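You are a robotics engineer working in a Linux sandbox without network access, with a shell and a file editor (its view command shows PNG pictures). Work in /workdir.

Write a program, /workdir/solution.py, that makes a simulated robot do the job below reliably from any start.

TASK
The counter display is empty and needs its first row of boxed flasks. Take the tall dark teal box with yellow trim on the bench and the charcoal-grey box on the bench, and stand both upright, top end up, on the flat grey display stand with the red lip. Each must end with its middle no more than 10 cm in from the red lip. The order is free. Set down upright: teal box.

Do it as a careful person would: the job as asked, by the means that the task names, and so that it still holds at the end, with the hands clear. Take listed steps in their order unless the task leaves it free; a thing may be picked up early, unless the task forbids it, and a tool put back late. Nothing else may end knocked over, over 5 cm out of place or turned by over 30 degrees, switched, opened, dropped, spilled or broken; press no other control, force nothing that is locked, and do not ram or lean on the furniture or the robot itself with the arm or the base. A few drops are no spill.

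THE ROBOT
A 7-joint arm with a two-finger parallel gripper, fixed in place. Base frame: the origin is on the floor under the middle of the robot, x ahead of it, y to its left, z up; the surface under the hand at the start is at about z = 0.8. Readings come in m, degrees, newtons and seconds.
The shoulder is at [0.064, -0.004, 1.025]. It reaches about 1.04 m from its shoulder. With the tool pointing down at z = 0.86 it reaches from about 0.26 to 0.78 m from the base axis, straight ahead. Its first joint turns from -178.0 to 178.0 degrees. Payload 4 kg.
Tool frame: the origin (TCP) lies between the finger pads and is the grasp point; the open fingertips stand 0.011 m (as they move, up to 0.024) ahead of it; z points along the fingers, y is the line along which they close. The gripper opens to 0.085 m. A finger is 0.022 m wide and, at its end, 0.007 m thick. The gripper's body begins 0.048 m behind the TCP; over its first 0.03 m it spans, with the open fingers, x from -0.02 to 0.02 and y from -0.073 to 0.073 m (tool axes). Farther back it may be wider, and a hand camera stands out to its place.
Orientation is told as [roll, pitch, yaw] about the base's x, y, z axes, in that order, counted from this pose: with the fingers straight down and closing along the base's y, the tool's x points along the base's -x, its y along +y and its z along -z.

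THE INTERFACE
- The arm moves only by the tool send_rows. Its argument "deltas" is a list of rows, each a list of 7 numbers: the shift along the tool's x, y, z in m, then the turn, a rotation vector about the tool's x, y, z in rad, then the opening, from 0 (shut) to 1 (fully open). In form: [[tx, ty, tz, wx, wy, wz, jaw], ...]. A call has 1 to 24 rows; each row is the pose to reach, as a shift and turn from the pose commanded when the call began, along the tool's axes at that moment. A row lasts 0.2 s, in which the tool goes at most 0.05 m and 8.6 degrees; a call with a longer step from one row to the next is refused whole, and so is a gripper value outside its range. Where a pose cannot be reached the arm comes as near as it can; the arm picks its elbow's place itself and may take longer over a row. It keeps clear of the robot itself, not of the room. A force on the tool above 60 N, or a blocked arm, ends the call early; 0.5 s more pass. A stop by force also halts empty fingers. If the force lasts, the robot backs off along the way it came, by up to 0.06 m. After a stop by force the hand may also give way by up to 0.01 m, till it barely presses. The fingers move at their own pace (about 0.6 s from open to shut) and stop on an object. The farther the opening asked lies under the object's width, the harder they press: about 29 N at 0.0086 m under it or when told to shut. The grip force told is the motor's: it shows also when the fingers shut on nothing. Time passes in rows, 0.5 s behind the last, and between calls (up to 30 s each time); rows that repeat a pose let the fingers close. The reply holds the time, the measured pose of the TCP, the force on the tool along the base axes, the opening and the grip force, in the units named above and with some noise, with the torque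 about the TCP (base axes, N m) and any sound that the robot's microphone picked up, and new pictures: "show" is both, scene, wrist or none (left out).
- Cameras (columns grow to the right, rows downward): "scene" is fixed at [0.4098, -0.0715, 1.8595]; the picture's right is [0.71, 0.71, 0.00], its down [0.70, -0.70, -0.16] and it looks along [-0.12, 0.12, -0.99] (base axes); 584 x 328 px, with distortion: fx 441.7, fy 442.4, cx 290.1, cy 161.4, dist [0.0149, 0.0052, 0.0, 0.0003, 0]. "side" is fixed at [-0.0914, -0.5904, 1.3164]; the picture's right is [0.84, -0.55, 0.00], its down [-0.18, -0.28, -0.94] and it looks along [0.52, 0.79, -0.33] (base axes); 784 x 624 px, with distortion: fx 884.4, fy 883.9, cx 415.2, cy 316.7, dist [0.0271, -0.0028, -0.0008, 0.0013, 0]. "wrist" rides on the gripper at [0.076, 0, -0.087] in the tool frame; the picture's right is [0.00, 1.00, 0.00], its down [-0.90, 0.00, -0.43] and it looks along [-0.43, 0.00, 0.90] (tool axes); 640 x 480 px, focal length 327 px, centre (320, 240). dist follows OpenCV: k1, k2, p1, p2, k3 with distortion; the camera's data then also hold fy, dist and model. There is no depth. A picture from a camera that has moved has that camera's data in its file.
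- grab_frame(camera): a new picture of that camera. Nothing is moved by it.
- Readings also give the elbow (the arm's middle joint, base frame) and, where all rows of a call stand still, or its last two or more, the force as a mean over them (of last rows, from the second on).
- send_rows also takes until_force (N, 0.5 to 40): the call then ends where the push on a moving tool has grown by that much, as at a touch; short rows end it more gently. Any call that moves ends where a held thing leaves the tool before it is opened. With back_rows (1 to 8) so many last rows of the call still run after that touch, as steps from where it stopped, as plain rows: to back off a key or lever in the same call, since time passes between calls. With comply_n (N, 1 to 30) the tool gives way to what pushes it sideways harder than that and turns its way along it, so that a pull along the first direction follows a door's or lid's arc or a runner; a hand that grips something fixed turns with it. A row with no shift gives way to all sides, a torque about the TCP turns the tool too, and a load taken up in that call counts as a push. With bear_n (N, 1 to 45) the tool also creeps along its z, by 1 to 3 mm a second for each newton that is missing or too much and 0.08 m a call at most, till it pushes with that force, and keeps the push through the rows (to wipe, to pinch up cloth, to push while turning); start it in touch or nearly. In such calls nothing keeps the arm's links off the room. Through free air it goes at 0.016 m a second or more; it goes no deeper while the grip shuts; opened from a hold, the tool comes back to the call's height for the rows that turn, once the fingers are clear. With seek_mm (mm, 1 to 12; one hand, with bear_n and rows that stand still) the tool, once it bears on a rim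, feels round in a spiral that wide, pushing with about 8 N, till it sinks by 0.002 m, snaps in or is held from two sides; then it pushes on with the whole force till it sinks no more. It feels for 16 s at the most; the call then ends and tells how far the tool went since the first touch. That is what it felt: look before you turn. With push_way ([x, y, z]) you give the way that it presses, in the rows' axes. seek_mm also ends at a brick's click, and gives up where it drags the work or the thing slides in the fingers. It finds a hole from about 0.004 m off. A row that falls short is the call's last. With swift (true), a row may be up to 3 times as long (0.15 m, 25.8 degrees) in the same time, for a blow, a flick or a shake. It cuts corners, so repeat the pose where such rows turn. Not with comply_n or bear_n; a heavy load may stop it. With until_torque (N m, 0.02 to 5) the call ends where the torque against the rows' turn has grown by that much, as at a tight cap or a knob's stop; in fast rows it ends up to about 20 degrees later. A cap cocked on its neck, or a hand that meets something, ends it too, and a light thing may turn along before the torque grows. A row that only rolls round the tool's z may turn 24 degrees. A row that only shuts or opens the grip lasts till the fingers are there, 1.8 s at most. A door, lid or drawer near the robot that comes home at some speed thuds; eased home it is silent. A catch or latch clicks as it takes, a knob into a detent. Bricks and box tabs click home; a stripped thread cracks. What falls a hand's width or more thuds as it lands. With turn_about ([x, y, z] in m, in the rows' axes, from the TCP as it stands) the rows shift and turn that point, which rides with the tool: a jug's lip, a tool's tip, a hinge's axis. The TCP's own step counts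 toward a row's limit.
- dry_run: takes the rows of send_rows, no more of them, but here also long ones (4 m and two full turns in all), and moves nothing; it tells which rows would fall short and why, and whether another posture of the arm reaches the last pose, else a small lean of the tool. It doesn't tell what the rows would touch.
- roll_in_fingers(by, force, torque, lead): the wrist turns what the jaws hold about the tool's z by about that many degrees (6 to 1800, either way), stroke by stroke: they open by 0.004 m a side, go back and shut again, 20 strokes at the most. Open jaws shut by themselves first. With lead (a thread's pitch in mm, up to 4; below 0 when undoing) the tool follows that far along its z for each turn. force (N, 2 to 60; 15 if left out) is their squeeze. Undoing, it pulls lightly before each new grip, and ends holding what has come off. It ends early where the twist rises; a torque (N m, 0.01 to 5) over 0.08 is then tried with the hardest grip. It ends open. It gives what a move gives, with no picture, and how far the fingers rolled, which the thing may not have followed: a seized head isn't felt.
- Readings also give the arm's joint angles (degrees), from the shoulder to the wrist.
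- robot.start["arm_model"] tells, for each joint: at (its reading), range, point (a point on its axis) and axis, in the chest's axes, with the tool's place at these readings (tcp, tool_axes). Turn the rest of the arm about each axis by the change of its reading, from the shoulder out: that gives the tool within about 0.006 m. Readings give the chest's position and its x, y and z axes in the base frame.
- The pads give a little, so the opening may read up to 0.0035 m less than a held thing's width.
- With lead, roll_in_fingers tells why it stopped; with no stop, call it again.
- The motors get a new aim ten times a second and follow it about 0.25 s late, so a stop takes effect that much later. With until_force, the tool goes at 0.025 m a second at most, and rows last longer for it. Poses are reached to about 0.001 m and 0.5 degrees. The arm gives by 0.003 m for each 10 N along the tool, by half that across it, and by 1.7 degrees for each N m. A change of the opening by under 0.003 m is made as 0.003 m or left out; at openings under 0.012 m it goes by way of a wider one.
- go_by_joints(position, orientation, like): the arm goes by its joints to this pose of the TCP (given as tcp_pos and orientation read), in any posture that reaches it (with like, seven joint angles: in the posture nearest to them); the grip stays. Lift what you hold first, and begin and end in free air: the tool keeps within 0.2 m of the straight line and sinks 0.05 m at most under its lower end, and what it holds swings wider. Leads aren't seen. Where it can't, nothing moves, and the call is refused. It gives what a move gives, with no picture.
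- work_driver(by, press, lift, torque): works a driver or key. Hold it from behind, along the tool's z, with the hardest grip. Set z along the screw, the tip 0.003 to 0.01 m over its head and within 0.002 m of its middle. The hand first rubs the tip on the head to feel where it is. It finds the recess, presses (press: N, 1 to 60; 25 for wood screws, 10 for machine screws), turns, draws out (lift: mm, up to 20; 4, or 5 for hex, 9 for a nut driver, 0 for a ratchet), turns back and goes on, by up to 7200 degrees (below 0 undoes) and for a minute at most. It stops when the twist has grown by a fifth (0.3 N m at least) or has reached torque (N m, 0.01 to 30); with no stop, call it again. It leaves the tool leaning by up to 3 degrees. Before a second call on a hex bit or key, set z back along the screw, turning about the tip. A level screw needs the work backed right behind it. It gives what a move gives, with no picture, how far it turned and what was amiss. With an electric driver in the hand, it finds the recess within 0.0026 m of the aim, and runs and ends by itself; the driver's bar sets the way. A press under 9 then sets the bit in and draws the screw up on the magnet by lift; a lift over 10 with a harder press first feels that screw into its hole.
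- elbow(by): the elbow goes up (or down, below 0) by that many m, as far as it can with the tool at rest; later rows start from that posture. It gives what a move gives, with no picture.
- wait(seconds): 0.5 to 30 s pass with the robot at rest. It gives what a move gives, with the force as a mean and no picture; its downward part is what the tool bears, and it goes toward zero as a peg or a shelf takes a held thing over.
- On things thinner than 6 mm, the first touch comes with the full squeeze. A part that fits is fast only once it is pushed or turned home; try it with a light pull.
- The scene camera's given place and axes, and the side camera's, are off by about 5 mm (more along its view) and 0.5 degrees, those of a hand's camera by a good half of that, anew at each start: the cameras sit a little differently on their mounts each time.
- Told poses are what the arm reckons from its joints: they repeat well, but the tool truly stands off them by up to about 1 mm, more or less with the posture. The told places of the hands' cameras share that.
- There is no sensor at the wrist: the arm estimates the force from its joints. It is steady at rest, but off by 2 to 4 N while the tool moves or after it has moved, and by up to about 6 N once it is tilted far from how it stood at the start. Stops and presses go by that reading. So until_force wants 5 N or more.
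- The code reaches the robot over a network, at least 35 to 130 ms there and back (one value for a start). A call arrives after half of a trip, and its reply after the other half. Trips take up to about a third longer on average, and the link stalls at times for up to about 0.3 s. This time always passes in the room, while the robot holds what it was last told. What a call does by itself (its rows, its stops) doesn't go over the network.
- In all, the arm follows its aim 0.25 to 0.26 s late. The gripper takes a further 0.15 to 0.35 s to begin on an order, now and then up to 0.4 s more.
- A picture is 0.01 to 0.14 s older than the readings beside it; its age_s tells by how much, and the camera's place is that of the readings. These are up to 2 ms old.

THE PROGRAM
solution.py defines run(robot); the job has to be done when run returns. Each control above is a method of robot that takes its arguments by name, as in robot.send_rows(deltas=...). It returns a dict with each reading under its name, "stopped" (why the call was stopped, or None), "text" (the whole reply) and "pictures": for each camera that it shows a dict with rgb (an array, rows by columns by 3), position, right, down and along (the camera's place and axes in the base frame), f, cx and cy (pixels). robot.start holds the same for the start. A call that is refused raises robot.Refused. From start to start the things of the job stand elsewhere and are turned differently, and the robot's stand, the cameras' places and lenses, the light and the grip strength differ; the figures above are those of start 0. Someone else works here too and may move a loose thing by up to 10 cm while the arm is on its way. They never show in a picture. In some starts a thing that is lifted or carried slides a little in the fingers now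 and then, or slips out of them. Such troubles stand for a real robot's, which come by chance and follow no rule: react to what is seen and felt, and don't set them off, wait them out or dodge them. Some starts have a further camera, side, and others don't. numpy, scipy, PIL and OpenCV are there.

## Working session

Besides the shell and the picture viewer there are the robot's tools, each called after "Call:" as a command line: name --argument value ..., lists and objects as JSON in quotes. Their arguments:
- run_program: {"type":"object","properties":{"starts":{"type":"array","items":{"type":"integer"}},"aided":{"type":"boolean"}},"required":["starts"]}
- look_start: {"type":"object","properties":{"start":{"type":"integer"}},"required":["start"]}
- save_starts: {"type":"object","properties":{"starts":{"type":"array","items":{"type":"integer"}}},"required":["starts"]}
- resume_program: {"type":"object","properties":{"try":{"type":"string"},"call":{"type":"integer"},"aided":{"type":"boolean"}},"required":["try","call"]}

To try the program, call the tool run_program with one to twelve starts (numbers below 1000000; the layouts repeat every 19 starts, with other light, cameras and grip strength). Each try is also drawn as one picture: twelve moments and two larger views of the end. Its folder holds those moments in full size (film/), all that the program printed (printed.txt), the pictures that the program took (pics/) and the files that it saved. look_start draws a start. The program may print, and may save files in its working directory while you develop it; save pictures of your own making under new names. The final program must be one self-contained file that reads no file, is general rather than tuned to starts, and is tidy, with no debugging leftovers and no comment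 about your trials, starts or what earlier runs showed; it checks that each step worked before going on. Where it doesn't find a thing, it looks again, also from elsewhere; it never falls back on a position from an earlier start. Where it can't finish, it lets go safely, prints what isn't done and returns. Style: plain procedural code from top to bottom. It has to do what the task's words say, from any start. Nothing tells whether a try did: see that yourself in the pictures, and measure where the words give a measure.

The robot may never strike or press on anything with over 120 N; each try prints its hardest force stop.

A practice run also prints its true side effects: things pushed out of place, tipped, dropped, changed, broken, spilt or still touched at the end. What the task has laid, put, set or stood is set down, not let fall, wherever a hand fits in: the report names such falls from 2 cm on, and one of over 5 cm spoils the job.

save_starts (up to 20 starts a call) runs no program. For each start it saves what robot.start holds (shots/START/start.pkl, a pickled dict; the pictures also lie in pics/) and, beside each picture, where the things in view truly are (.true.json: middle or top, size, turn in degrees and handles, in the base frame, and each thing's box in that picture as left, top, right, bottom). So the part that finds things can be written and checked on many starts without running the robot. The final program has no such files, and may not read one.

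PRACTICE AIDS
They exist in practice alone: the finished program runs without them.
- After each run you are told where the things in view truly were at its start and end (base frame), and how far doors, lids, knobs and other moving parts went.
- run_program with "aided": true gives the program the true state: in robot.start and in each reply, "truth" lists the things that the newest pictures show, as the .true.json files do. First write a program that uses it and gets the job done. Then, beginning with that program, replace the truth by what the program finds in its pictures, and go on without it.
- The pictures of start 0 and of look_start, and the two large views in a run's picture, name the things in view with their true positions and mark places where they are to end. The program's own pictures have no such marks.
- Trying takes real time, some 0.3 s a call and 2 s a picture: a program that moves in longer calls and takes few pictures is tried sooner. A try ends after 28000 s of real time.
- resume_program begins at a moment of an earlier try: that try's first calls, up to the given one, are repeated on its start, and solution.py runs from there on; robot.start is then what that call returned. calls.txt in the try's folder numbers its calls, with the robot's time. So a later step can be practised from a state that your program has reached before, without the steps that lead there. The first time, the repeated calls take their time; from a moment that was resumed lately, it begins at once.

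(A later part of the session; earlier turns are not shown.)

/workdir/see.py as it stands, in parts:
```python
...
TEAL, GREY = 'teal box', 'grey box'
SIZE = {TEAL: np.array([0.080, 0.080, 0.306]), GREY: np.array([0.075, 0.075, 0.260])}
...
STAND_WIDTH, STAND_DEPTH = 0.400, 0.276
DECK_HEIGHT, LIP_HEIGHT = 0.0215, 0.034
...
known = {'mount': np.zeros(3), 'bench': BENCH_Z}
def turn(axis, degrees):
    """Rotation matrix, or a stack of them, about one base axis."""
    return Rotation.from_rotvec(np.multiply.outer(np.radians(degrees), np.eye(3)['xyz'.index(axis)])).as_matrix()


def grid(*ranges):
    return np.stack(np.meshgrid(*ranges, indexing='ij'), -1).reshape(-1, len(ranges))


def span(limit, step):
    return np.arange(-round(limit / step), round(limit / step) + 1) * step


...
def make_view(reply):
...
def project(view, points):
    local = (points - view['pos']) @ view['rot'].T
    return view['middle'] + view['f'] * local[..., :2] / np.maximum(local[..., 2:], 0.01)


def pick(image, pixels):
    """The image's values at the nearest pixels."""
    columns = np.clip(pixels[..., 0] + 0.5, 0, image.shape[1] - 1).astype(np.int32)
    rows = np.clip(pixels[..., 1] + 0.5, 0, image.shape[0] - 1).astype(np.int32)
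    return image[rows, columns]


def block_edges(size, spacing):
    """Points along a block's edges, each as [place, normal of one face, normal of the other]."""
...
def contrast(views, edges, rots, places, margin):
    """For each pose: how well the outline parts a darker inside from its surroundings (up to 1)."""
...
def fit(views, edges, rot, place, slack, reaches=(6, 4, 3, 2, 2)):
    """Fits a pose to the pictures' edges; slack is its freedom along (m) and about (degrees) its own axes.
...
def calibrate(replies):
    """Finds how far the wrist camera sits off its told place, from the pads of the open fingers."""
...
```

Call:
run_program --starts '[107,108,109,110,111,112,113]' --aided true

```text
start 107: the program ran to its end; ended at 16 s after 5 calls; force stops 0; side effects: none; picture: runs/006_start107/film.png
truly, at the start (base frame, m): flask box middle [0.43, 0.2, 0.953], turned -90.0 degrees; front of the counter display stand top [0.583, 0.1, 0.821], turned 0.0 degrees; sipper box middle [0.403, -0.16, 0.93], turned 79.0 degrees; middle front flask box lid middle [0.426, 0.2, 1.106], turned to -0.0 degrees (shut 0.0, open 170.0); kitchen scale tare button middle [0.544, -0.3, 0.819], slid to -0.0 (shut 0.0, open 0.002)
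truly, at the end (base frame, m): flask box middle [0.43, 0.2, 0.953], turned -90.0 degrees; front of the counter display stand top [0.583, 0.1, 0.821], turned 0.0 degrees; sipper box middle [0.403, -0.16, 0.93], turned 79.0 degrees; middle front flask box lid middle [0.426, 0.2, 1.106], turned to -0.0 degrees (shut 0.0, open 170.0)
truly, parts that move: middle front flask box lid turns from 0 (shut) to 170 (open) degrees: -0 at the start, -0 to -0 on the way, -0 at the end; kitchen scale tare button slides from 0 (shut) to 2 (open) mm: -0 at the start, -0 to -0 on the way, -0 at the end

start 108: the program ran to its end; ended at 14 s after 5 calls; force stops 0; side effects: none; picture: runs/006_start108/film.png
truly, at the start (base frame, m): flask box middle [0.53, 0.15, 0.953], turned -90.0 degrees; front of the counter display stand top [0.683, 0.05, 0.821], turned 0.0 degrees; sipper box middle [0.397, 0.152, 0.93], turned -164.0 degrees; middle front flask box lid middle [0.526, 0.15, 1.106], turned to -0.0 degrees (shut 0.0, open 170.0); flask cap middle [0.815, 0.325, 1.069], turned -90.0 degrees
truly, at the end (base frame, m): flask box middle [0.53, 0.15, 0.953], turned -90.0 degrees; front of the counter display stand top [0.683, 0.05, 0.821], turned 0.0 degrees; sipper box middle [0.397, 0.152, 0.93], turned -164.0 degrees; middle front flask box lid middle [0.526, 0.15, 1.106], turned to -0.0 degrees (shut 0.0, open 170.0)
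truly, parts that move: middle front flask box lid turns from 0 (shut) to 170 (open) degrees: -0 at the start, -0 to -0 on the way, -0 at the end

start 109: the program ran to its end; ended at 17 s after 5 calls; force stops 0; side effects: none; picture: runs/006_start109/film.png
truly, at the start (base frame, m): flask box middle [0.48, 0.2, 0.953], turned -90.0 degrees; front of the counter display stand top [0.633, 0.1, 0.821], turned 0.0 degrees; sipper box middle [0.385, -0.014, 0.93], turned -7.0 degrees; middle front flask box lid middle [0.476, 0.2, 1.106], turned to -0.0 degrees (shut 0.0, open 170.0)
truly, at the end (base frame, m): flask box middle [0.48, 0.2, 0.953], turned -90.0 degrees; front of the counter display stand top [0.633, 0.1, 0.821], turned 0.0 degrees; sipper box middle [0.385, -0.014, 0.93], turned -7.0 degrees; middle front flask box lid middle [0.476, 0.2, 1.106], turned to -0.0 degrees (shut 0.0, open 170.0)
truly, parts that move: middle front flask box lid turns from 0 (shut) to 170 (open) degrees: -0 at the start, -0 to -0 on the way, -0 at the end

start 110: the program ran to its end; ended at 13 s after 5 calls; force stops 0; side effects: none; picture: runs/006_start110/film.png
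truly, at the start (base frame, m): flask box middle [0.53, 0.2, 0.953], turned -90.0 degrees; front of the counter display stand top [0.683, 0.1, 0.821], turned 0.0 degrees; sipper box middle [0.518, -0.222, 0.93], turned -9.0 degrees; middle front flask box lid middle [0.526, 0.2, 1.106], turned to -0.0 degrees (shut 0.0, open 170.0)
truly, at the end (base frame, m): flask box middle [0.53, 0.2, 0.953], turned -90.0 degrees; front of the counter display stand top [0.683, 0.1, 0.821], turned 0.0 degrees; sipper box middle [0.518, -0.222, 0.93], turned -9.0 degrees; middle front flask box lid middle [0.526, 0.2, 1.106], turned to -0.0 degrees (shut 0.0, open 170.0)
truly, parts that move: middle front flask box lid turns from 0 (shut) to 170 (open) degrees: -0 at the start, -0 to -0 on the way, -0 at the end

start 111: the program ran to its end; ended at 12 s after 5 calls; force stops 0; side effects: none; picture: runs/006_start111/film.png
truly, at the start (base frame, m): flask box middle [0.48, 0.15, 0.953], turned -90.0 degrees; front of the counter display stand top [0.633, 0.05, 0.821], turned 0.0 degrees; sipper box middle [0.49, -0.043, 0.93], turned -51.0 degrees; middle front flask box lid middle [0.476, 0.15, 1.106], turned to -0.0 degrees (shut 0.0, open 170.0)
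truly, at the end (base frame, m): flask box middle [0.48, 0.15, 0.953], turned -90.0 degrees; front of the counter display stand top [0.633, 0.05, 0.821], turned 0.0 degrees; sipper box middle [0.49, -0.043, 0.93], turned -51.0 degrees; middle front flask box lid middle [0.476, 0.15, 1.106], turned to -0.0 degrees (shut 0.0, open 170.0)
truly, parts that move: middle front flask box lid turns from 0 (shut) to 170 (open) degrees: -0 at the start, -0 to -0 on the way, -0 at the end

start 112: the program ran to its end; ended at 17 s after 5 calls; force stops 0; side effects: none; picture: runs/006_start112/film.png
truly, at the start (base frame, m): flask box middle [0.43, 0.2, 0.953], turned -90.0 degrees; front of the counter display stand top [0.583, 0.1, 0.821], turned 0.0 degrees; sipper box middle [0.328, -0.092, 0.93], turned -15.0 degrees; kitchen scale tare button middle [0.544, -0.3, 0.819], slid to -0.0 (shut 0.0, open 0.002); kitchen scale middle [0.63, -0.245, 0.809], turned -90.0 degrees; middle front flask box lid middle [0.426, 0.2, 1.106], turned to -0.0 degrees (shut 0.0, open 170.0); toothbrush pack middle [0.55, -0.479, 0.807], turned 0.0 degrees
truly, at the end (base frame, m): flask box middle [0.43, 0.2, 0.953], turned -90.0 degrees; front of the counter display stand top [0.583, 0.1, 0.821], turned 0.0 degrees; sipper box middle [0.328, -0.092, 0.93], turned -15.0 degrees; middle front flask box lid middle [0.426, 0.2, 1.106], turned to -0.0 degrees (shut 0.0, open 170.0)
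truly, parts that move: kitchen scale tare button slides from 0 (shut) to 2 (open) mm: -0 at the start, -0 to -0 on the way, -0 at the end; middle front flask box lid turns from 0 (shut) to 170 (open) degrees: -0 at the start, -0 to -0 on the way, -0 at the end

start 113: the program ran to its end; ended at 17 s after 5 calls; force stops 0; side effects: none; picture: runs/006_start113/film.png
truly, at the start (base frame, m): flask box middle [0.48, 0.2, 0.953], turned -90.0 degrees; front of the counter display stand top [0.633, 0.1, 0.821], turned 0.0 degrees; sipper box middle [0.367, 0.052, 0.93], turned 151.0 degrees; middle front flask box lid middle [0.476, 0.2, 1.106], turned to -0.0 degrees (shut 0.0, open 170.0)
truly, at the end (base frame, m): flask box middle [0.48, 0.2, 0.953], turned -90.0 degrees; front of the counter display stand top [0.633, 0.1, 0.821], turned 0.0 degrees; sipper box middle [0.367, 0.052, 0.93], turned 151.0 degrees; middle front flask box lid middle [0.476, 0.2, 1.106], turned to -0.0 degrees (shut 0.0, open 170.0)
truly, parts that move: middle front flask box lid turns from 0 (shut) to 170 (open) degrees: -0 at the start, -0 to -0 on the way, -0 at the end
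```

```bash
cd /workdir && python - <<'E'
import pickle,glob,cv2,numpy as np
from see import *
rows=[]
for s in (95,97,99,101,103,105):
    L=pickle.load(open(f'runs/005_start{s}/log.pkl','rb'))
    rows.append(np.hstack([cv2.resize(d['pictures']['wrist']['rgb'][:,:,::-1],(480,360),interpolation=cv2.INTER_AREA) for d in L if d['tag']=='survey']))
cv2.imwrite('v/a.png',np.vstack(rows[:4]))
E
```

```text
(no output)
```

View /workdir/v/a.png

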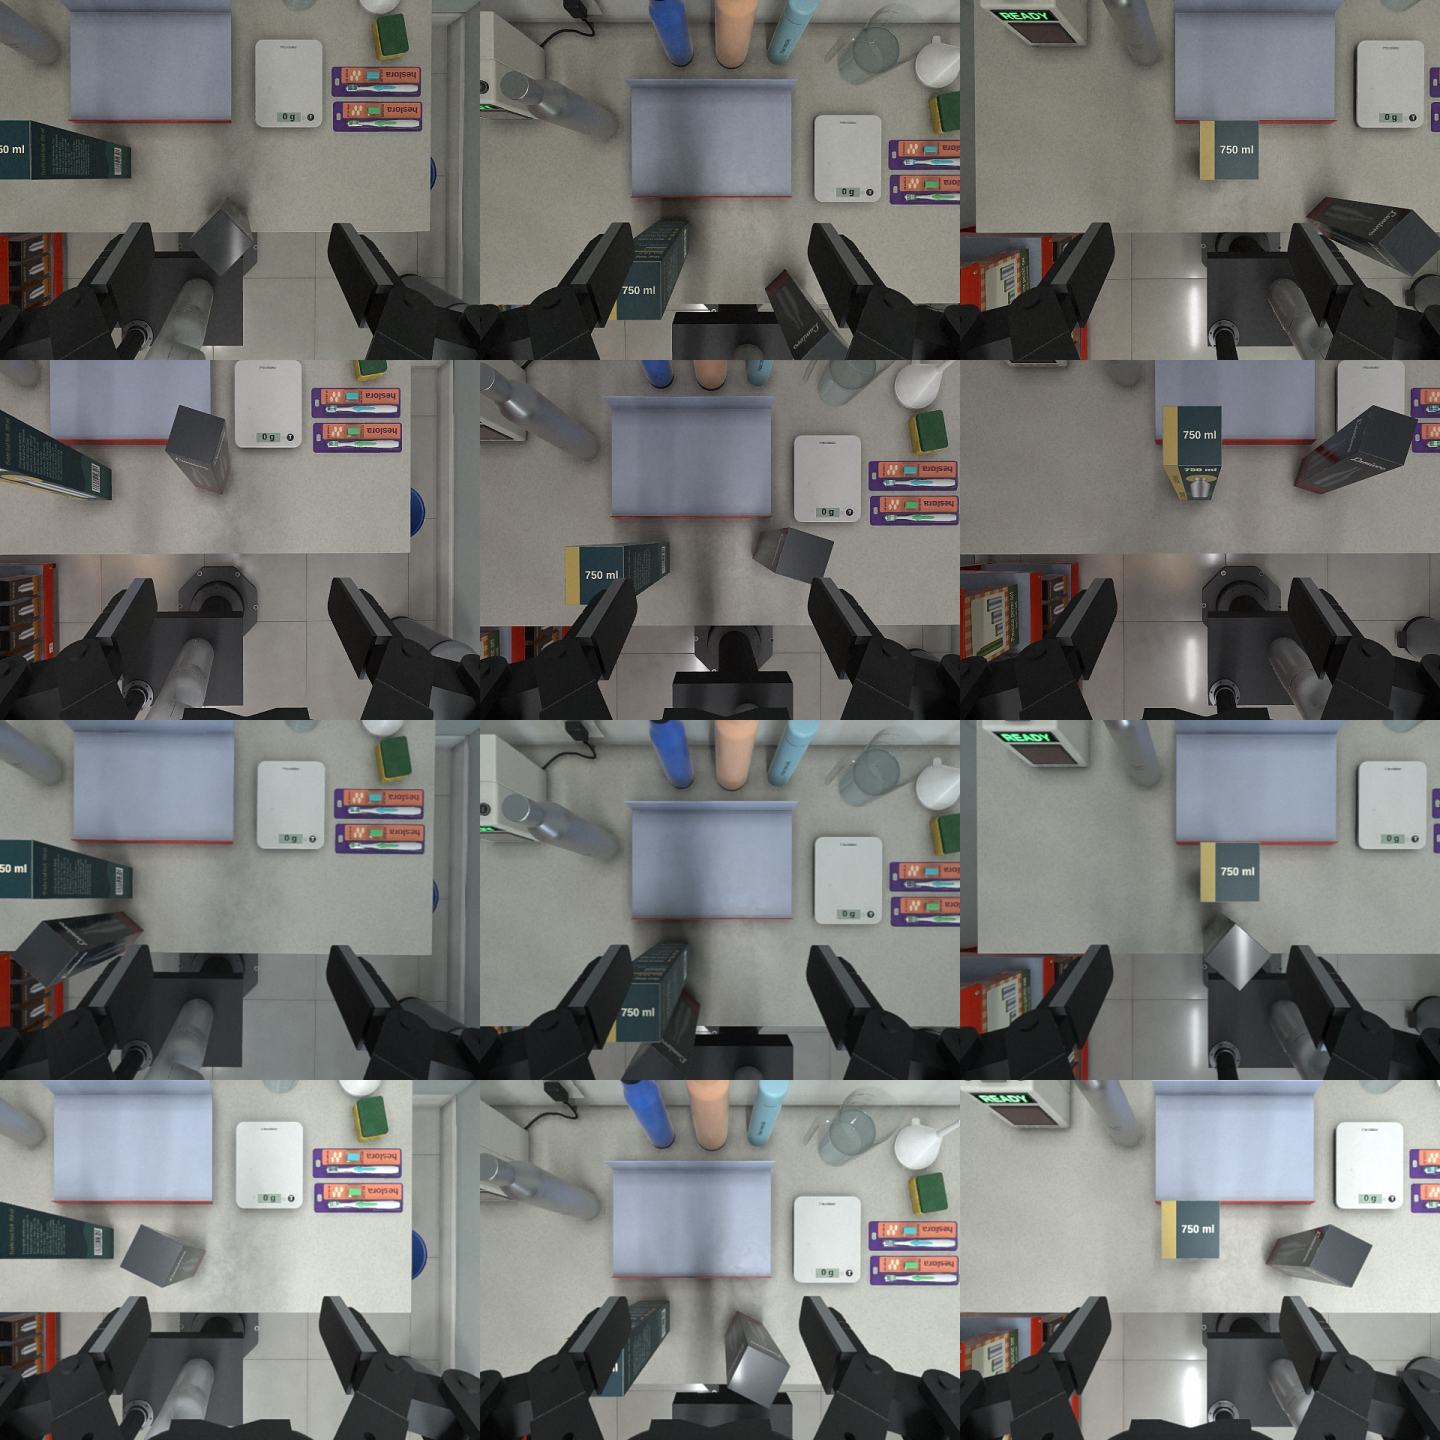

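```bash
cd /workdir && cat >> see.py <<'E'


def find_stand(views):
    """Finds the red lip as a thin red line of the stand's width. Gives its middle on the bench and its heading."""
    cell, xs, ys = 0.002, np.arange(0.2, 1.0, 0.002), np.arange(-0.6, 0.8, 0.002)
    points = grid(xs, ys, [known['bench'] + DECK_HEIGHT])
    total, count = np.zeros(len(points), np.float32), np.full(len(points), 0.3, np.float32)
    for view in views:
        img = view['img']
        red = (img[..., 0] - img[..., 1:].mean(2)) / (img.sum(2) + 0.3)
        ridge = cv2.morphologyEx(red, cv2.MORPH_TOPHAT, np.ones((15, 15), np.uint8))
        pixels = project(view, points)
        total += pick(np.clip(ridge / 0.04 - 0.3, 0, 1) * view['free'], pixels)
        count += pick(view['free'], pixels)
    chart = (total / count).reshape(len(xs), len(ys))
    length, best = round(STAND_WIDTH / cell), (0.0, None, None)
    for heading in span(40, 1):
        warp = cv2.getRotationMatrix2D((len(ys) / 2, len(xs) / 2), -heading, 1)
        turned = cv2.warpAffine(chart, warp, chart.shape[::-1])
        line = cv2.blur(turned, (length + 1, 3))
        score = 2.2 * line - 1.2 * cv2.blur(turned, (round(1.2 * length) + 1, 3))
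        score -= np.maximum(np.roll(line, 12, 0), np.roll(line, -12, 0))
        _, value, _, spot = cv2.minMaxLoc(score)
        if value > best[0]:
            column, row = cv2.invertAffineTransform(warp) @ [*spot, 1]
            best = (value, np.array([xs[0] + cell * row, ys[0] + cell * column, known['bench']]), heading)
    value, lip, heading = best
    size = np.array([STAND_DEPTH, STAND_WIDTH, DECK_HEIGHT])
    edges = block_edges(size, 0.005)
    edges = edges[edges[:, 0, 0] < 0.4 * STAND_DEPTH]
    edges[:, 0] += size * [0.5, 0, 0.5]
    rot, lip2, share = fit(views, edges, turn('z', heading), lip, [0.01, 0.03, 0, 0, 0, 2], (12, 8, 5, 3, 2))
    return value, lip, heading, rot, lip2, share
E
cat > data.py <<'E'
import pickle,glob,numpy as np
def logs(pat='runs/00[3456]_*/log.pkl'):
    for f in sorted(glob.glob(pat)):
        L=pickle.load(open(f,'rb'))
        T={}
        for d in L:
            if d['tag'] in('start','survey'):
                for t in d['truth']: T.setdefault(t['name'],t)
        yield f[5:-8],L,T
E
cat > t7.py <<'E'
import time
from see import *
from data import logs
np.set_printoptions(precision=1,suppress=True)
for n,L,T in logs():
    R=[d for d in L if d['tag']=='survey']
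    sh=calibrate(R); t0=time.time()
    v,lip,h,rot,lip2,s=find_stand([make_view(d) for d in R])
    tr=np.array(T['front of the counter display stand']['top'])-[0.051,0,0]
    print(n,'%.2f %.2f'%(sh,v),1000*(lip-tr)[:2],h,1000*(lip2-tr)[:2],'%.1f %.2f %.1fs'%(np.degrees(rot[1,0]),s,time.time()-t0))
E
python t7.py
```

```text
003_start0 0.86 1.03 [0. 0.] 0 [ 5.1 -0.5] -0.2 0.85 0.2s
003_start1 0.86 1.03 [ 0. -2.] 0 [10.1 -0.4] 0.0 0.89 0.2s
003_start10 0.86 1.03 [2. 0.] 0 [9.2 0.5] -0.1 0.94 0.2s
003_start11 0.86 1.03 [ 0. -2.] 0 [ 8.3 -3.5] 0.1 0.90 0.2s
003_start12 0.86 1.00 [0. 2.] 0 [ 4.8 -0.2] 0.3 0.89 0.2s
003_start3 0.85 1.03 [2. 4.] 0 [12.6  3.4] 0.1 0.91 0.2s
003_start4 0.86 1.03 [0. 4.] 0 [5.4 3.8] 0.2 0.86 0.2s
003_start5 0.86 1.03 [2. 2.] 0 [10.8  0.4] 0.2 0.92 0.2s
003_start6 0.86 1.03 [0. 0.] 0 [ 6.7 -0.2] 0.0 0.89 0.2s
003_start7 0.86 1.03 [-2.  0.] 0 [3.4 1. ] 0.2 0.79 0.2s
003_start8 0.85 1.03 [0. 2.] 0 [5.4 2.3] 0.0 0.89 0.2s
003_start9 0.86 0.84 [-296.  742.] 0 [-280.   742.3] 0.2 0.35 0.2s
004_start1 0.86 1.03 [0. 0.] 0 [10.  -0.3] 0.1 0.90 0.2s
004_start10 0.86 1.03 [ 0. -2.] 0 [ 9.1 -0.3] -0.1 0.92 0.2s
004_start13 0.86 0.85 [-292.  742.] 0 [-277.5  742.1] 0.2 0.35 0.2s
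004_start14 0.86 1.03 [0. 0.] 0 [ 7.9 -0.3] -0.0 0.86 0.2s
004_start15 0.90 0.84 [0. 0.] 0 [ 9.  -0.4] 0.2 0.81 0.2s
004_start16 0.85 1.01 [0. 0.] 0 [ 8.5 -0.8] 0.1 0.85 0.2s
004_start17 0.86 1.01 [0. 4.] 0 [6.9 2.5] 0.2 0.91 0.2s
004_start18 0.72 1.03 [ 0. -4.] 0 [ 7.5 -2.6] -0.4 0.88 0.2s
004_start5 0.86 1.03 [2. 2.] 0 [10.6  0.7] 0.1 0.93 0.2s
004_start6 0.86 1.03 [0. 0.] 0 [6.7 0.7] 0.0 0.88 0.2s
004_start9 0.86 0.83 [-296.  744.] 0 [-281.   729.3] 0.1 0.36 0.2s
005_start100 0.86 0.87 [ 2. -2.] 0 [ 3.6 -2.5] -0.0 0.68 0.3s
005_start101 0.86 0.95 [-2.  0.] 0 [ 7.6 -0.3] -0.0 0.71 0.2s
005_start102 0.86 0.94 [2. 0.] 0 [10.9 -1. ] 0.2 0.67 0.2s
005_start103 0.86 0.94 [2. 0.] 0 [10.9 -0.7] 0.1 0.75 0.3s
005_start104 0.86 0.71 [ 0. -2.] 0 [ 5.3 -0.6] -0.1 0.57 0.2s
005_start105 0.85 0.85 [0. 2.] 0 [10.2  0.4] 0.5 0.58 0.2s
005_start106 0.86 0.85 [2. 0.] 0 [14.7  3. ] -0.6 0.57 0.3s
005_start95 0.86 0.94 [2. 2.] 0 [11.9  2.2] -0.3 0.77 0.3s
005_start96 0.86 0.88 [0. 2.] 0 [11.7  0.7] 0.2 0.62 0.3s
005_start97 0.85 0.79 [2. 4.] 0 [5.8 2.9] 0.2 0.55 0.2s
005_start98 0.92 0.90 [ 0. -2.] 0 [12.1 -3.3] -0.0 0.62 0.2s
005_start99 0.86 0.97 [0. 0.] 0 [10.1 -0.3] -0.2 0.69 0.2s
006_start107 0.86 0.93 [ 0. -2.] 0 [ 3.  -2.3] -0.3 0.68 0.2s
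006_start108 0.86 0.83 [ 4. -4.] 0 [17.7 -2.6] 0.1 0.64 0.2s
006_start109 0.87 0.81 [ 0.  -0.3] 1 [ 9.9 -0.9] 0.4 0.61 0.2s
006_start110 0.86 0.86 [ 2. -6.] 0 [12.  -4.4] -0.0 0.59 0.2s
006_start111 0.85 0.75 [-303.9  747.7] -1 [-299.7  752. ] -3.2 0.21 0.2s
006_start112 0.86 0.98 [0. 0.] 0 [10.1  0.7] -0.1 0.67 0.2s
006_start113 0.90 0.86 [0. 0.] 0 [11.6 -0.3] -0.1 0.74 0.2s
```

```bash
cd /workdir && python - <<'E'
s=open('see.py').read()
s=s[:s.index("def find_stand")]+'''def find_stand(views):
    """Looks for a thin red line of the stand's width with a plain, light deck behind it.

    Gives how well that is met (up to 1), the stand's axes, and the middle of the lip's foot.
    """
    cell = 0.002
    xs, ys = np.arange(0.1, 1.2, cell), np.arange(-0.8, 0.8, cell)
    points = grid(xs, ys, [known['bench'] + DECK_HEIGHT])
    total, count = np.zeros((len(points), 2), np.float32), np.full((len(points), 1), 0.3, np.float32)
    for view in views:
        img, pixels = view['img'], project(view, points)
        red = (img[..., 0] - img[..., 1:].mean(2)) / (img.sum(2) + 0.3)
        ridge = np.clip(cv2.morphologyEx(red, cv2.MORPH_TOPHAT, np.ones((15, 15), np.uint8)) / 0.04 - 0.3, 0, 1)
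        plain = (cv2.morphologyEx(img, cv2.MORPH_GRADIENT, np.ones((7, 7), np.uint8)).max(2) < 0.15) & (img.mean(2) > 0.5)
        free = pick(view['free'], pixels)[:, None]
        total += pick(np.dstack([ridge, plain]), pixels) * free
        count += free
    chart = (total / count).reshape(len(xs), len(ys), 2)
    length, depth, best = round(STAND_WIDTH / cell), round(0.4 * STAND_DEPTH / cell), (0.0, np.eye(3), np.zeros(3))
    for heading in span(45, 1):
        warp = cv2.getRotationMatrix2D((len(ys) / 2, len(xs) / 2), heading, 1)
        ridge, plain = cv2.split(cv2.warpAffine(chart, warp, chart.shape[1::-1]))
        line, longer = (cv2.blur(ridge, (round(k * length) + 1, 3), borderType=cv2.BORDER_CONSTANT) for k in (1, 1.2))
        deck = np.roll(cv2.blur(plain, (length + 1, 2 * depth + 1), borderType=cv2.BORDER_CONSTANT), -depth - 8, 0)
        _, value, _, spot = cv2.minMaxLoc((2.2 * line - 1.2 * longer) * np.minimum(deck / 0.6, 1))
        if value > best[0]:
            column, row = cv2.invertAffineTransform(warp) @ [*spot, 1]
            best = value, turn('z', -heading), np.array([xs[0] + cell * row, ys[0] + cell * column, known['bench']])
    return best
'''
open('see.py','w').write(s)
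E
cat > t7.py <<'E'
import time
from see import *
from data import logs
np.set_printoptions(precision=1,suppress=True)
O=[]
for n,L,T in logs():
    R=[d for d in L if d['tag']=='survey']
    sh=calibrate(R); t0=time.time()
    v,rot,lip=find_stand([make_view(d) for d in R])
    tr=np.array(T['front of the counter display stand']['top'])-[0.051,0,0]
    O.append([v,*1000*(lip-tr)[:2],np.degrees(rot[1,0]),time.time()-t0])
O=np.array(O); np.set_printoptions(precision=2); print(O.min(0),O.mean(0),O.max(0))
# sign of the heading: turn the world by 10 degrees
V=[make_view(d) for d in R]; Q=turn('z',10)
for v in V: v['rot']=v['rot']@Q.T; v['pos']=Q@v['pos']
v,rot,lip=find_stand(V); print(v,np.degrees(np.arctan2(rot[1,0],rot[0,0])),lip,Q@tr)
E
python t7.py
```

```text
[ 0.72 -2.   -8.    0.    0.53] [ 0.95  0.67 -0.27  0.02  0.6 ] [1.03 4.   6.   1.   0.84]
0.90556800365448 9.999999999999998 [0.56 0.2  0.8 ] [0.56 0.2  0.82]
```

```bash
cd /workdir && cat >> see.py <<'E'


def face_colours(views, size, rot, place):
    """The colours at points spread over a block's faces, where these are seen."""
    points = grid(*[span(0.36, 0.09)] * 2, [0.5])
    points = np.vstack([np.roll(points * side, axis, 1) for axis in range(3) for side in (1, -1)])
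    normals = np.trunc(2 * points) @ rot.T
    points = place + (points * size) @ rot.T
    colours = []
    for view in views:
        rays, pixels = view['pos'] - points, project(view, points)
        seen = ((rays * normals).sum(1) > 0.15 * np.linalg.norm(rays, axis=1)) & (pick(view['free'], pixels) > 0)
        colours.append(pick(view['img'], pixels[seen]))
    return np.vstack(colours)
E
cat > t8.py <<'E'
import time
from see import *
from data import logs
np.set_printoptions(precision=2,suppress=True)
for n,L,T in logs():
    R=[d for d in L if d['tag']=='survey']
    calibrate(R); V=[make_view(d) for d in R]; out=[]
    for name,tn in((TEAL,'flask box'),(GREY,'sipper box')):
        t=T[tn]; c=face_colours(V,SIZE[name],turn('z',t['yaw']),np.array(t['centre']))
        s=c.sum(1)+0.1
        te=(c[:,1]-c[:,0])/s
        out+=[np.percentile(c.mean(1),[25,50,75]),np.percentile(te,[25,50,75]),round(((c[:,:2].min(1)-c[:,2])/s>0.08).mean(),2),'|']
    print(n[4:],*out)
E
python t8.py
```

```text
start0 [0.38 0.4  0.55] [0.04 0.05 0.08] 0.08 | [0.41 0.51 0.6 ] [-0.01 -0.    0.  ] 0.0 |
start1 [0.35 0.38 0.47] [0.05 0.06 0.07] 0.11 | [0.41 0.47 0.56] [-0. -0.  0.] 0.0 |
start10 [0.36 0.38 0.46] [0.05 0.06 0.07] 0.11 | [0.35 0.37 0.4 ] [-0.    0.    0.01] 0.0 |
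start11 [0.36 0.46 0.71] [0.03 0.04 0.08] 0.15 | [0.36 0.43 0.66] [-0.    0.    0.01] 0.0 |
start12 [0.36 0.39 0.57] [0.04 0.05 0.09] 0.08 | [0.34 0.45 0.57] [-0.    0.    0.01] 0.0 |
start3 [0.36 0.38 0.57] [0.04 0.05 0.1 ] 0.08 | [0.4  0.42 0.56] [-0.   -0.    0.01] 0.0 |
start4 [0.38 0.41 0.53] [0.04 0.05 0.08] 0.08 | [0.45 0.5  0.54] [-0.01  0.    0.  ] 0.0 |
start5 [0.37 0.39 0.58] [0.04 0.05 0.08] 0.08 | [0.31 0.42 0.52] [-0.  0.  0.] 0.0 |
start6 [0.34 0.38 0.42] [0.05 0.07 0.08] 0.11 | [0.41 0.46 0.53] [-0.01 -0.    0.  ] 0.0 |
start7 [0.34 0.36 0.45] [0.05 0.06 0.07] 0.11 | [0.36 0.39 0.47] [-0.    0.    0.01] 0.0 |
start8 [0.36 0.38 0.7 ] [0.02 0.03 0.09] 0.11 | [0.42 0.44 0.63] [-0.02 -0.01 -0.01] 0.0 |
start9 [0.34 0.48 0.62] [0.03 0.05 0.07] 0.15 | [0.41 0.43 0.55] [-0.01  0.    0.01] 0.0 |
start1 [0.35 0.39 0.47] [0.05 0.06 0.07] 0.11 | [0.41 0.47 0.56] [-0. -0.  0.] 0.0 |
start10 [0.34 0.38 0.47] [0.05 0.06 0.07] 0.11 | [0.34 0.37 0.4 ] [-0.    0.    0.01] 0.0 |
start13 [0.36 0.42 0.65] [0.03 0.05 0.07] 0.15 | [0.36 0.41 0.81] [-0.    0.    0.01] 0.0 |
start14 [0.35 0.42 0.58] [0.03 0.05 0.08] 0.15 | [0.42 0.45 0.48] [-0.01 -0.01 -0.  ] 0.0 |
start15 [0.35 0.37 0.53] [0.04 0.06 0.08] 0.08 | [0.33 0.44 0.48] [-0.01 -0.    0.  ] 0.0 |
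start16 [0.35 0.43 0.68] [0.03 0.04 0.07] 0.15 | [0.44 0.48 0.52] [-0.01  0.    0.01] 0.0 |
start17 [0.36 0.38 0.54] [0.04 0.05 0.09] 0.08 | [0.41 0.42 0.53] [-0.    0.    0.01] 0.0 |
start18 [0.34 0.38 0.56] [0.04 0.05 0.09] 0.12 | [0.41 0.44 0.47] [-0.01 -0.01 -0.  ] 0.0 |
start5 [0.37 0.39 0.58] [0.04 0.05 0.1 ] 0.08 | [0.31 0.42 0.52] [-0.  0.  0.] 0.0 |
start6 [0.34 0.37 0.42] [0.05 0.07 0.08] 0.11 | [0.41 0.46 0.53] [-0.01 -0.    0.  ] 0.0 |
start9 [0.34 0.45 0.62] [0.04 0.05 0.07] 0.15 | [0.41 0.43 0.55] [-0.01  0.    0.01] 0.0 |
start100 [0.36 0.4  0.57] [0.02 0.05 0.07] 0.06 | [0.3  0.4  0.54] [-0.01 -0.    0.  ] 0.0 |
start101 [0.35 0.41 0.56] [0.02 0.04 0.06] 0.06 | [0.47 0.52 0.63] [-0.01 -0.    0.  ] 0.0 |
start102 [0.35 0.41 0.54] [0.02 0.04 0.06] 0.06 | [0.39 0.41 0.67] [-0.01 -0.    0.01] 0.0 |
start103 [0.33 0.36 0.63] [0.03 0.04 0.07] 0.13 | [0.4  0.52 0.68] [-0.01 -0.    0.  ] 0.0 |
start104 [0.35 0.49 0.68] [-0.01  0.04  0.07] 0.16 | [0.4  0.47 0.54] [-0.01 -0.    0.01] 0.0 |
start105 [0.36 0.44 0.55] [0.04 0.05 0.07] 0.1 | [0.36 0.41 0.5 ] [-0.    0.    0.01] 0.0 |
start106 [0.34 0.4  0.6 ] [0.02 0.05 0.07] 0.12 | [0.38 0.46 0.58] [-0.01  0.    0.01] 0.0 |
start95 [0.35 0.4  0.58] [0.03 0.04 0.07] 0.04 | [0.32 0.4  0.43] [-0.    0.    0.01] 0.0 |
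start96 [0.35 0.42 0.55] [0.03 0.05 0.06] 0.11 | [0.3  0.39 0.44] [-0.01 -0.    0.  ] 0.0 |
start97 [0.38 0.46 0.7 ] [0.   0.04 0.08] 0.08 | [0.43 0.49 0.59] [-0.01  0.    0.01] 0.0 |
start98 [0.37 0.43 0.58] [0.02 0.05 0.06] 0.06 | [0.38 0.44 0.64] [-0.01 -0.    0.  ] 0.0 |
start99 [0.36 0.39 0.58] [0.03 0.04 0.07] 0.05 | [0.31 0.37 0.46] [-0.01 -0.    0.01] 0.0 |
start107 [0.35 0.4  0.57] [0.02 0.05 0.07] 0.05 | [0.3  0.54 0.62] [-0.01  0.    0.  ] 0.0 |
start108 [0.37 0.47 0.6 ] [-0.01  0.03  0.07] 0.13 | [0.35 0.39 0.6 ] [-0.01 -0.    0.01] 0.0 |
start109 [0.35 0.39 0.55] [0.03 0.06 0.07] 0.06 | [0.43 0.47 0.54] [-0.01  0.    0.  ] 0.0 |
start110 [0.38 0.5  0.78] [-0.    0.02  0.07] 0.11 | [0.39 0.44 0.58] [-0.01 -0.    0.01] 0.0 |
start111 [0.3  0.38 0.6 ] [0.03 0.05 0.07] 0.13 | [0.4  0.45 0.52] [-0.01 -0.    0.01] 0.0 |
start112 [0.38 0.43 0.6 ] [0.03 0.04 0.07] 0.03 | [0.39 0.44 0.48] [-0.01 -0.    0.  ] 0.0 |
start113 [0.36 0.41 0.51] [0.03 0.05 0.07] 0.06 | [0.42 0.48 0.54] [-0.01 -0.   -0.  ] 0.0 |
```

```bash
cd /workdir && cat >> see.py <<'E'


def floor_height(places):
    """The height of what a box would stand on at these places: the stand's deck or the bench."""
    _, rot, lip = known['stand']
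    local = (np.asarray(places)[..., :2] - lip[:2]) @ rot[:2, :2]
    inside = (local[..., 0] > 0) & (local[..., 0] < STAND_DEPTH) & (np.abs(local[..., 1]) < STAND_WIDTH / 2)
    return known['bench'] + DECK_HEIGHT * inside


def likeness(views, name, rot, place):
    """How well the colours on the faces of a box in this pose suit the named box (up to 1)."""
    colours = face_colours(views, SIZE[name], rot, place)
    if len(colours) < 20:
        return 0.0
    hue = (colours - colours[:, :1]) / (colours.sum(1, keepdims=True) + 0.1)
    teal = ((hue[:, 1] > 0.025) & (hue[:, 2] < 2.5 * hue[:, 1]) & (hue[:, 2] > 0) & (colours.mean(1) < 0.7)).mean()
    grey = ((np.abs(hue).max(1) < 0.05) & (hue[:, 1] < 0.025) & (colours.mean(1) < 0.7)).mean()
    return min(1.0, teal / 0.4) if name == TEAL else min(1.0, grey / 0.55) * max(0.0, 1 - teal / 0.4)


def find_box(views, name, middle, radius):
    """Looks for the named box standing upright within a radius of a place. Gives a score, its axes and its middle."""
    size = SIZE[name]
    spots = middle[:2] + grid(span(radius, 0.008), span(radius, 0.008))
    places = np.column_stack([spots, floor_height(spots) + size[2] / 2])
    core = places[:, None] + grid([-0.3, 0.3], [-0.3, 0.3], [-0.2, 0.15, 0.5]) * size
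    seen, dark = np.zeros(len(places)), np.zeros(len(places))
    for view in views:
        pixels = project(view, core)
        free = pick(view['free'], pixels)
        seen += free.sum(1)
        dark += (free * (pick(view['img'], pixels).mean(2) < 0.75)).sum(1)
    places = places[(seen >= 6 * min(len(views), 2)) & (dark >= (0.5 if len(views) > 1 else 0.1) * seen)]
    rots = turn('z', np.arange(-45, 45, 7.5))
    places, rots = np.repeat(places, len(rots), 0), np.tile(rots, (len(places), 1, 1))
    score = contrast(views, block_edges(size, 0.025), rots, places, 0.006)
    edges, results = block_edges(size, 0.004), [(0.0, np.eye(3), middle)]
    while len(results) < 25 and score.max(initial=0) > 0.2:
        best = score.argmax()
        rot, place, share = fit(views, edges, rots[best], places[best], [0.01, 0.01, 0.002, 0, 0, 6], (8, 6, 4, 3, 2))
        results.append((share * likeness(views, name, rot, place), rot, place))
        score[np.linalg.norm(places - places[best], axis=1) < 0.02] = 0
    return sorted(results, key=lambda result: -result[0])
E
cat > t9.py <<'E'
import time,sys
from see import *
from data import logs
from multiprocessing import Pool
np.set_printoptions(precision=1,suppress=True)
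cv2.setNumThreads(1)
def one(a):
    n,L,T=a
    R=[d for d in L if d['tag']=='survey']
    calibrate(R); V=[make_view(d) for d in R]; out=[]; known['stand']=find_stand(V)
    for name,tn in((TEAL,'flask box'),(GREY,'sipper box')):
        t=T[tn]; t0=time.time()
        res=find_box(V,name,np.array([0.55,0.05,0]),0.5)
        s,r,p=res[0]
        f=[x for x in res if np.linalg.norm(x[2]-t['centre'])>0.03][0]
        out+=['%.2f'%s,1000*(p-t['centre']),'%.1f'%((np.degrees(np.arctan2(r[1,0],r[0,0]))-t['yaw']+45)%90-45),'false %.2f %.2f %.2f'%(f[0],*f[2][:2]),'%.1fs |'%(time.time()-t0)]
    return ' '.join(map(str,[n[4:],*out]))
with Pool(4) as P: print('\n'.join(P.map(one,list(logs()))))
E
nproc; OMP_NUM_THREADS=1 python t9.py
```

```text
2
start0 0.77 [-0.6  0.8  1. ] -0.3 false 0.36 0.42 0.25 1.3s | 0.62 [-2.2  1.5  0.2] 1.0 false 0.31 0.21 0.10 1.4s |
start1 0.85 [ 0.1  2.1 -3.9] 0.1 false 0.41 0.49 0.30 1.3s | 0.89 [ 0.2 -0.3 -0.8] -0.2 false 0.47 0.26 0.17 1.3s |
start10 0.80 [ 0.4  1.3 -0.8] 0.3 false 0.42 0.49 0.30 1.7s | 0.78 [0.3 0.8 0.4] 1.2 false 0.42 0.26 -0.08 1.8s |
start11 0.86 [-0.7 -1.6 -1.2] -0.2 false 0.31 0.48 0.10 1.3s | 0.90 [-0.  -1.9  1.1] 0.1 false 0.52 0.26 0.17 1.4s |
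start12 0.79 [-1.6  0.5  0.1] 0.1 false 0.39 0.43 0.24 1.3s | 0.71 [-0.6 -0.9 -0.6] -2.4 false 0.37 0.21 0.04 1.4s |
start3 0.74 [0.1 2.  2.1] 0.4 false 0.33 0.48 0.25 1.4s | 0.70 [ 3.9  2.1 -2.4] 0.2 false 0.48 0.27 0.17 1.4s |
start4 0.69 [-1.9  1.9 -0.5] 0.1 false 0.38 0.42 0.24 1.1s | 0.57 [-2.   0.7 -2.6] -1.1 false 0.33 0.21 0.05 1.4s |
start5 0.90 [-0.1  0.6 -1.4] 0.1 false 0.37 0.48 0.24 1.4s | 0.85 [ 1.3 -0.5 -0.8] -0.4 false 0.48 0.26 0.17 1.3s |
start6 0.87 [-0.7  0.7 -1.3] 0.4 false 0.50 0.42 0.28 1.4s | 0.83 [-0.5 -0.4 -1.6] -0.4 false 0.32 0.21 0.10 1.5s |
start7 0.76 [-2.4  0.7 -1.4] -0.5 false 0.50 0.42 0.29 1.3s | 0.94 [-0.9 -0.6 -3.8] 0.2 false 0.37 0.43 -0.13 1.5s |
start8 0.83 [-1.6  1.3  2.2] -0.3 false 0.38 0.43 0.19 1.3s | 0.86 [-1.6  0.8 -1.3] -0.2 false 0.27 0.17 0.06 1.3s |
start9 0.65 [-1.1 -1.6 -0. ] -0.4 false 0.31 0.54 0.18 1.5s | 0.78 [-1.1 -1.8  0.7] 1.1 false 0.38 0.27 0.17 1.6s |
start1 0.84 [-0.1  1.9 -3.3] 0.3 false 0.49 0.49 0.28 1.4s | 0.91 [ 0.  -0.4 -1. ] -0.2 false 0.46 0.26 0.17 1.4s |
start10 0.79 [ 0.2  1.2 -2.5] 0.2 false 0.45 0.48 0.28 1.6s | 0.72 [ 0.3  0.2 -0.3] 0.7 false 0.36 0.35 0.29 1.7s |
start13 0.69 [ 1.1 -0.2 -0.3] 0.2 false 0.35 0.55 0.18 1.3s | 0.76 [ 0.1 -0.2 -3.5] -0.2 false 0.37 0.25 -0.07 1.7s |
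start14 0.77 [-0.4  0.5  0.2] 0.0 false 0.44 0.49 0.23 1.3s | 0.58 [-1.4  0.1 -1.2] -0.5 false 0.47 0.26 0.17 1.2s |
start15 0.63 [-2.3  0.3 -0.9] -0.8 false 0.36 0.55 0.24 1.4s | 0.38 [-253.2  154.4    0.2] -23.4 false 0.38 0.26 -0.07 1.4s |
start16 0.80 [-1.  -0.2 -1.1] 0.3 false 0.31 0.48 0.10 1.3s | 0.72 [ 0.7 -0.9 -1.3] -1.4 false 0.47 0.26 0.17 1.4s |
start17 0.82 [-0.5  1.9  0.4] 0.2 false 0.38 0.42 0.24 1.3s | 0.67 [-0.   0.9 -3. ] -0.0 false 0.34 0.33 -0.05 1.4s |
start18 0.80 [ 0.5 -0.6 -2. ] 0.2 false 0.32 0.48 0.23 1.3s | 0.75 [-0.9 -1.2 -1.7] 1.5 false 0.40 0.26 0.17 1.3s |
start5 0.90 [-0.4  0.8 -0.8] 0.1 false 0.38 0.49 0.24 1.3s | 0.85 [ 1.1 -0.1 -0.5] -0.5 false 0.47 0.26 0.17 1.4s |
start6 0.87 [-0.7  1.  -1.2] 0.4 false 0.50 0.42 0.29 1.4s | 0.84 [-0.5  0.1 -2.2] -0.5 false 0.31 0.21 0.04 1.5s |
start9 0.67 [-0.8 -0.6 -0.6] -1.0 false 0.31 0.54 0.18 1.4s | 0.77 [-0.2 -1.  -1.5] 0.7 false 0.38 0.28 -0.07 1.4s |
start100 0.65 [ 0.7 -0.9 -0.4] -0.5 false 0.28 0.50 0.24 1.9s | 0.81 [-0.1 -2.1  0.4] 0.4 false 0.39 0.26 0.13 2.1s |
start101 0.86 [-1.7  0.1 -0.5] -0.4 false 0.35 0.44 0.29 1.8s | 0.88 [-1.8 -0.7 -1.2] -0.2 false 0.44 0.16 0.05 1.9s |
start102 0.89 [ 0.9  0.2 -1.2] 0.0 false 0.35 0.44 0.29 1.8s | 0.78 [ 0.4 -0.8  1.1] 1.1 false 0.55 0.16 0.05 1.8s |
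start103 0.77 [-0.5 -0.5 -0.6] 0.7 false 0.37 0.43 0.10 1.6s | 0.79 [ 1.7 -2.1 -0.5] -0.1 false 0.58 0.16 0.05 1.7s |
start104 0.75 [-0.3 -0.4  0.6] -0.5 false 0.29 0.56 0.17 2.1s | 0.87 [-0.8 -0.8 -1.5] -0.2 false 0.33 0.31 0.11 2.0s |
start105 0.67 [-3.   0.9 -1.6] -0.5 false 0.30 0.44 0.25 1.9s | 0.70 [-1.7 -0.4  0.6] -0.4 false 0.41 0.16 0.06 2.0s |
start106 0.62 [1.8 1.3 2.2] -1.7 false 0.26 0.50 0.19 1.8s | 0.69 [-2.3  1.7 -2. ] 0.4 false 0.56 0.16 0.06 1.9s |
start95 0.79 [1.4 1.6 2.7] 0.4 false 0.40 0.43 0.16 2.2s | 0.75 [-0.8  1.  -2.5] 0.6 false 0.31 0.30 -0.06 2.1s |
start96 0.68 [-1.6  0.6 -0.4] -0.8 false 0.23 0.50 0.22 1.9s | 0.79 [ 1.8 -0.9 -0.5] -0.7 false 0.36 0.32 -0.15 1.9s |
start97 0.66 [-1.6  2.4  1.4] -0.3 false 0.26 0.51 0.22 1.7s | 0.90 [ 0.9  2.2 -1.2] 0.7 false 0.23 0.19 -0.06 1.8s |
start98 0.65 [ 0.4 -1.7 -2. ] -1.0 false 0.26 0.50 0.23 1.7s | 0.83 [-0.5 -1.6 -0.4] 1.3 false 0.35 0.26 0.03 1.7s |
start99 0.78 [0.  0.1 0.4] 0.7 false 0.39 0.43 0.24 2.1s | 0.70 [-0.4  0.1 -0.9] -0.3 false 0.41 0.16 0.05 2.2s |
start107 0.65 [ 0.6 -0.3  1.1] 0.2 false 0.29 0.45 0.26 1.8s | 0.63 [-3.7 -4.  -2. ] -1.0 false 0.42 0.16 0.05 1.6s |
start108 0.72 [ 1.5 -1.2 -0.4] 0.1 false 0.23 0.56 0.17 1.2s | 0.58 [ 0.6 -1.8 -2.4] 0.4 false 0.50 0.16 0.05 0.9s |
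start109 0.46 [-1.9 -1.6 -0.3] -4.8 false 0.29 0.50 0.24 1.0s | 0.71 [ 3.  -1.6 -1.6] 0.6 false 0.39 0.16 0.06 1.0s |
start110 0.67 [-0.4 -2.3 -3.4] -0.6 false 0.29 0.56 0.22 1.0s | 0.85 [-0.4 -5.4 -2.8] 0.8 false 0.51 0.16 0.05 1.0s |
start111 0.76 [-1.1  1.3  1.8] 0.6 false 0.25 0.49 0.10 1.0s | 0.87 [-0.2  1.4 -0.6] 0.2 false 0.33 0.26 0.13 1.0s |
start112 0.80 [-0.   0.7 -1.7] 0.1 false 0.38 0.44 0.24 0.8s | 0.89 [-0.9 -0.1 -2.4] -0.3 false 0.55 0.16 0.06 0.9s |
start113 0.66 [-0.5  0.2 -0.1] -0.4 false 0.29 0.50 0.24 1.0s | 0.75 [-1.5  0.7 -1.2] -0.1 false 0.52 0.16 0.06 1.0s |
```

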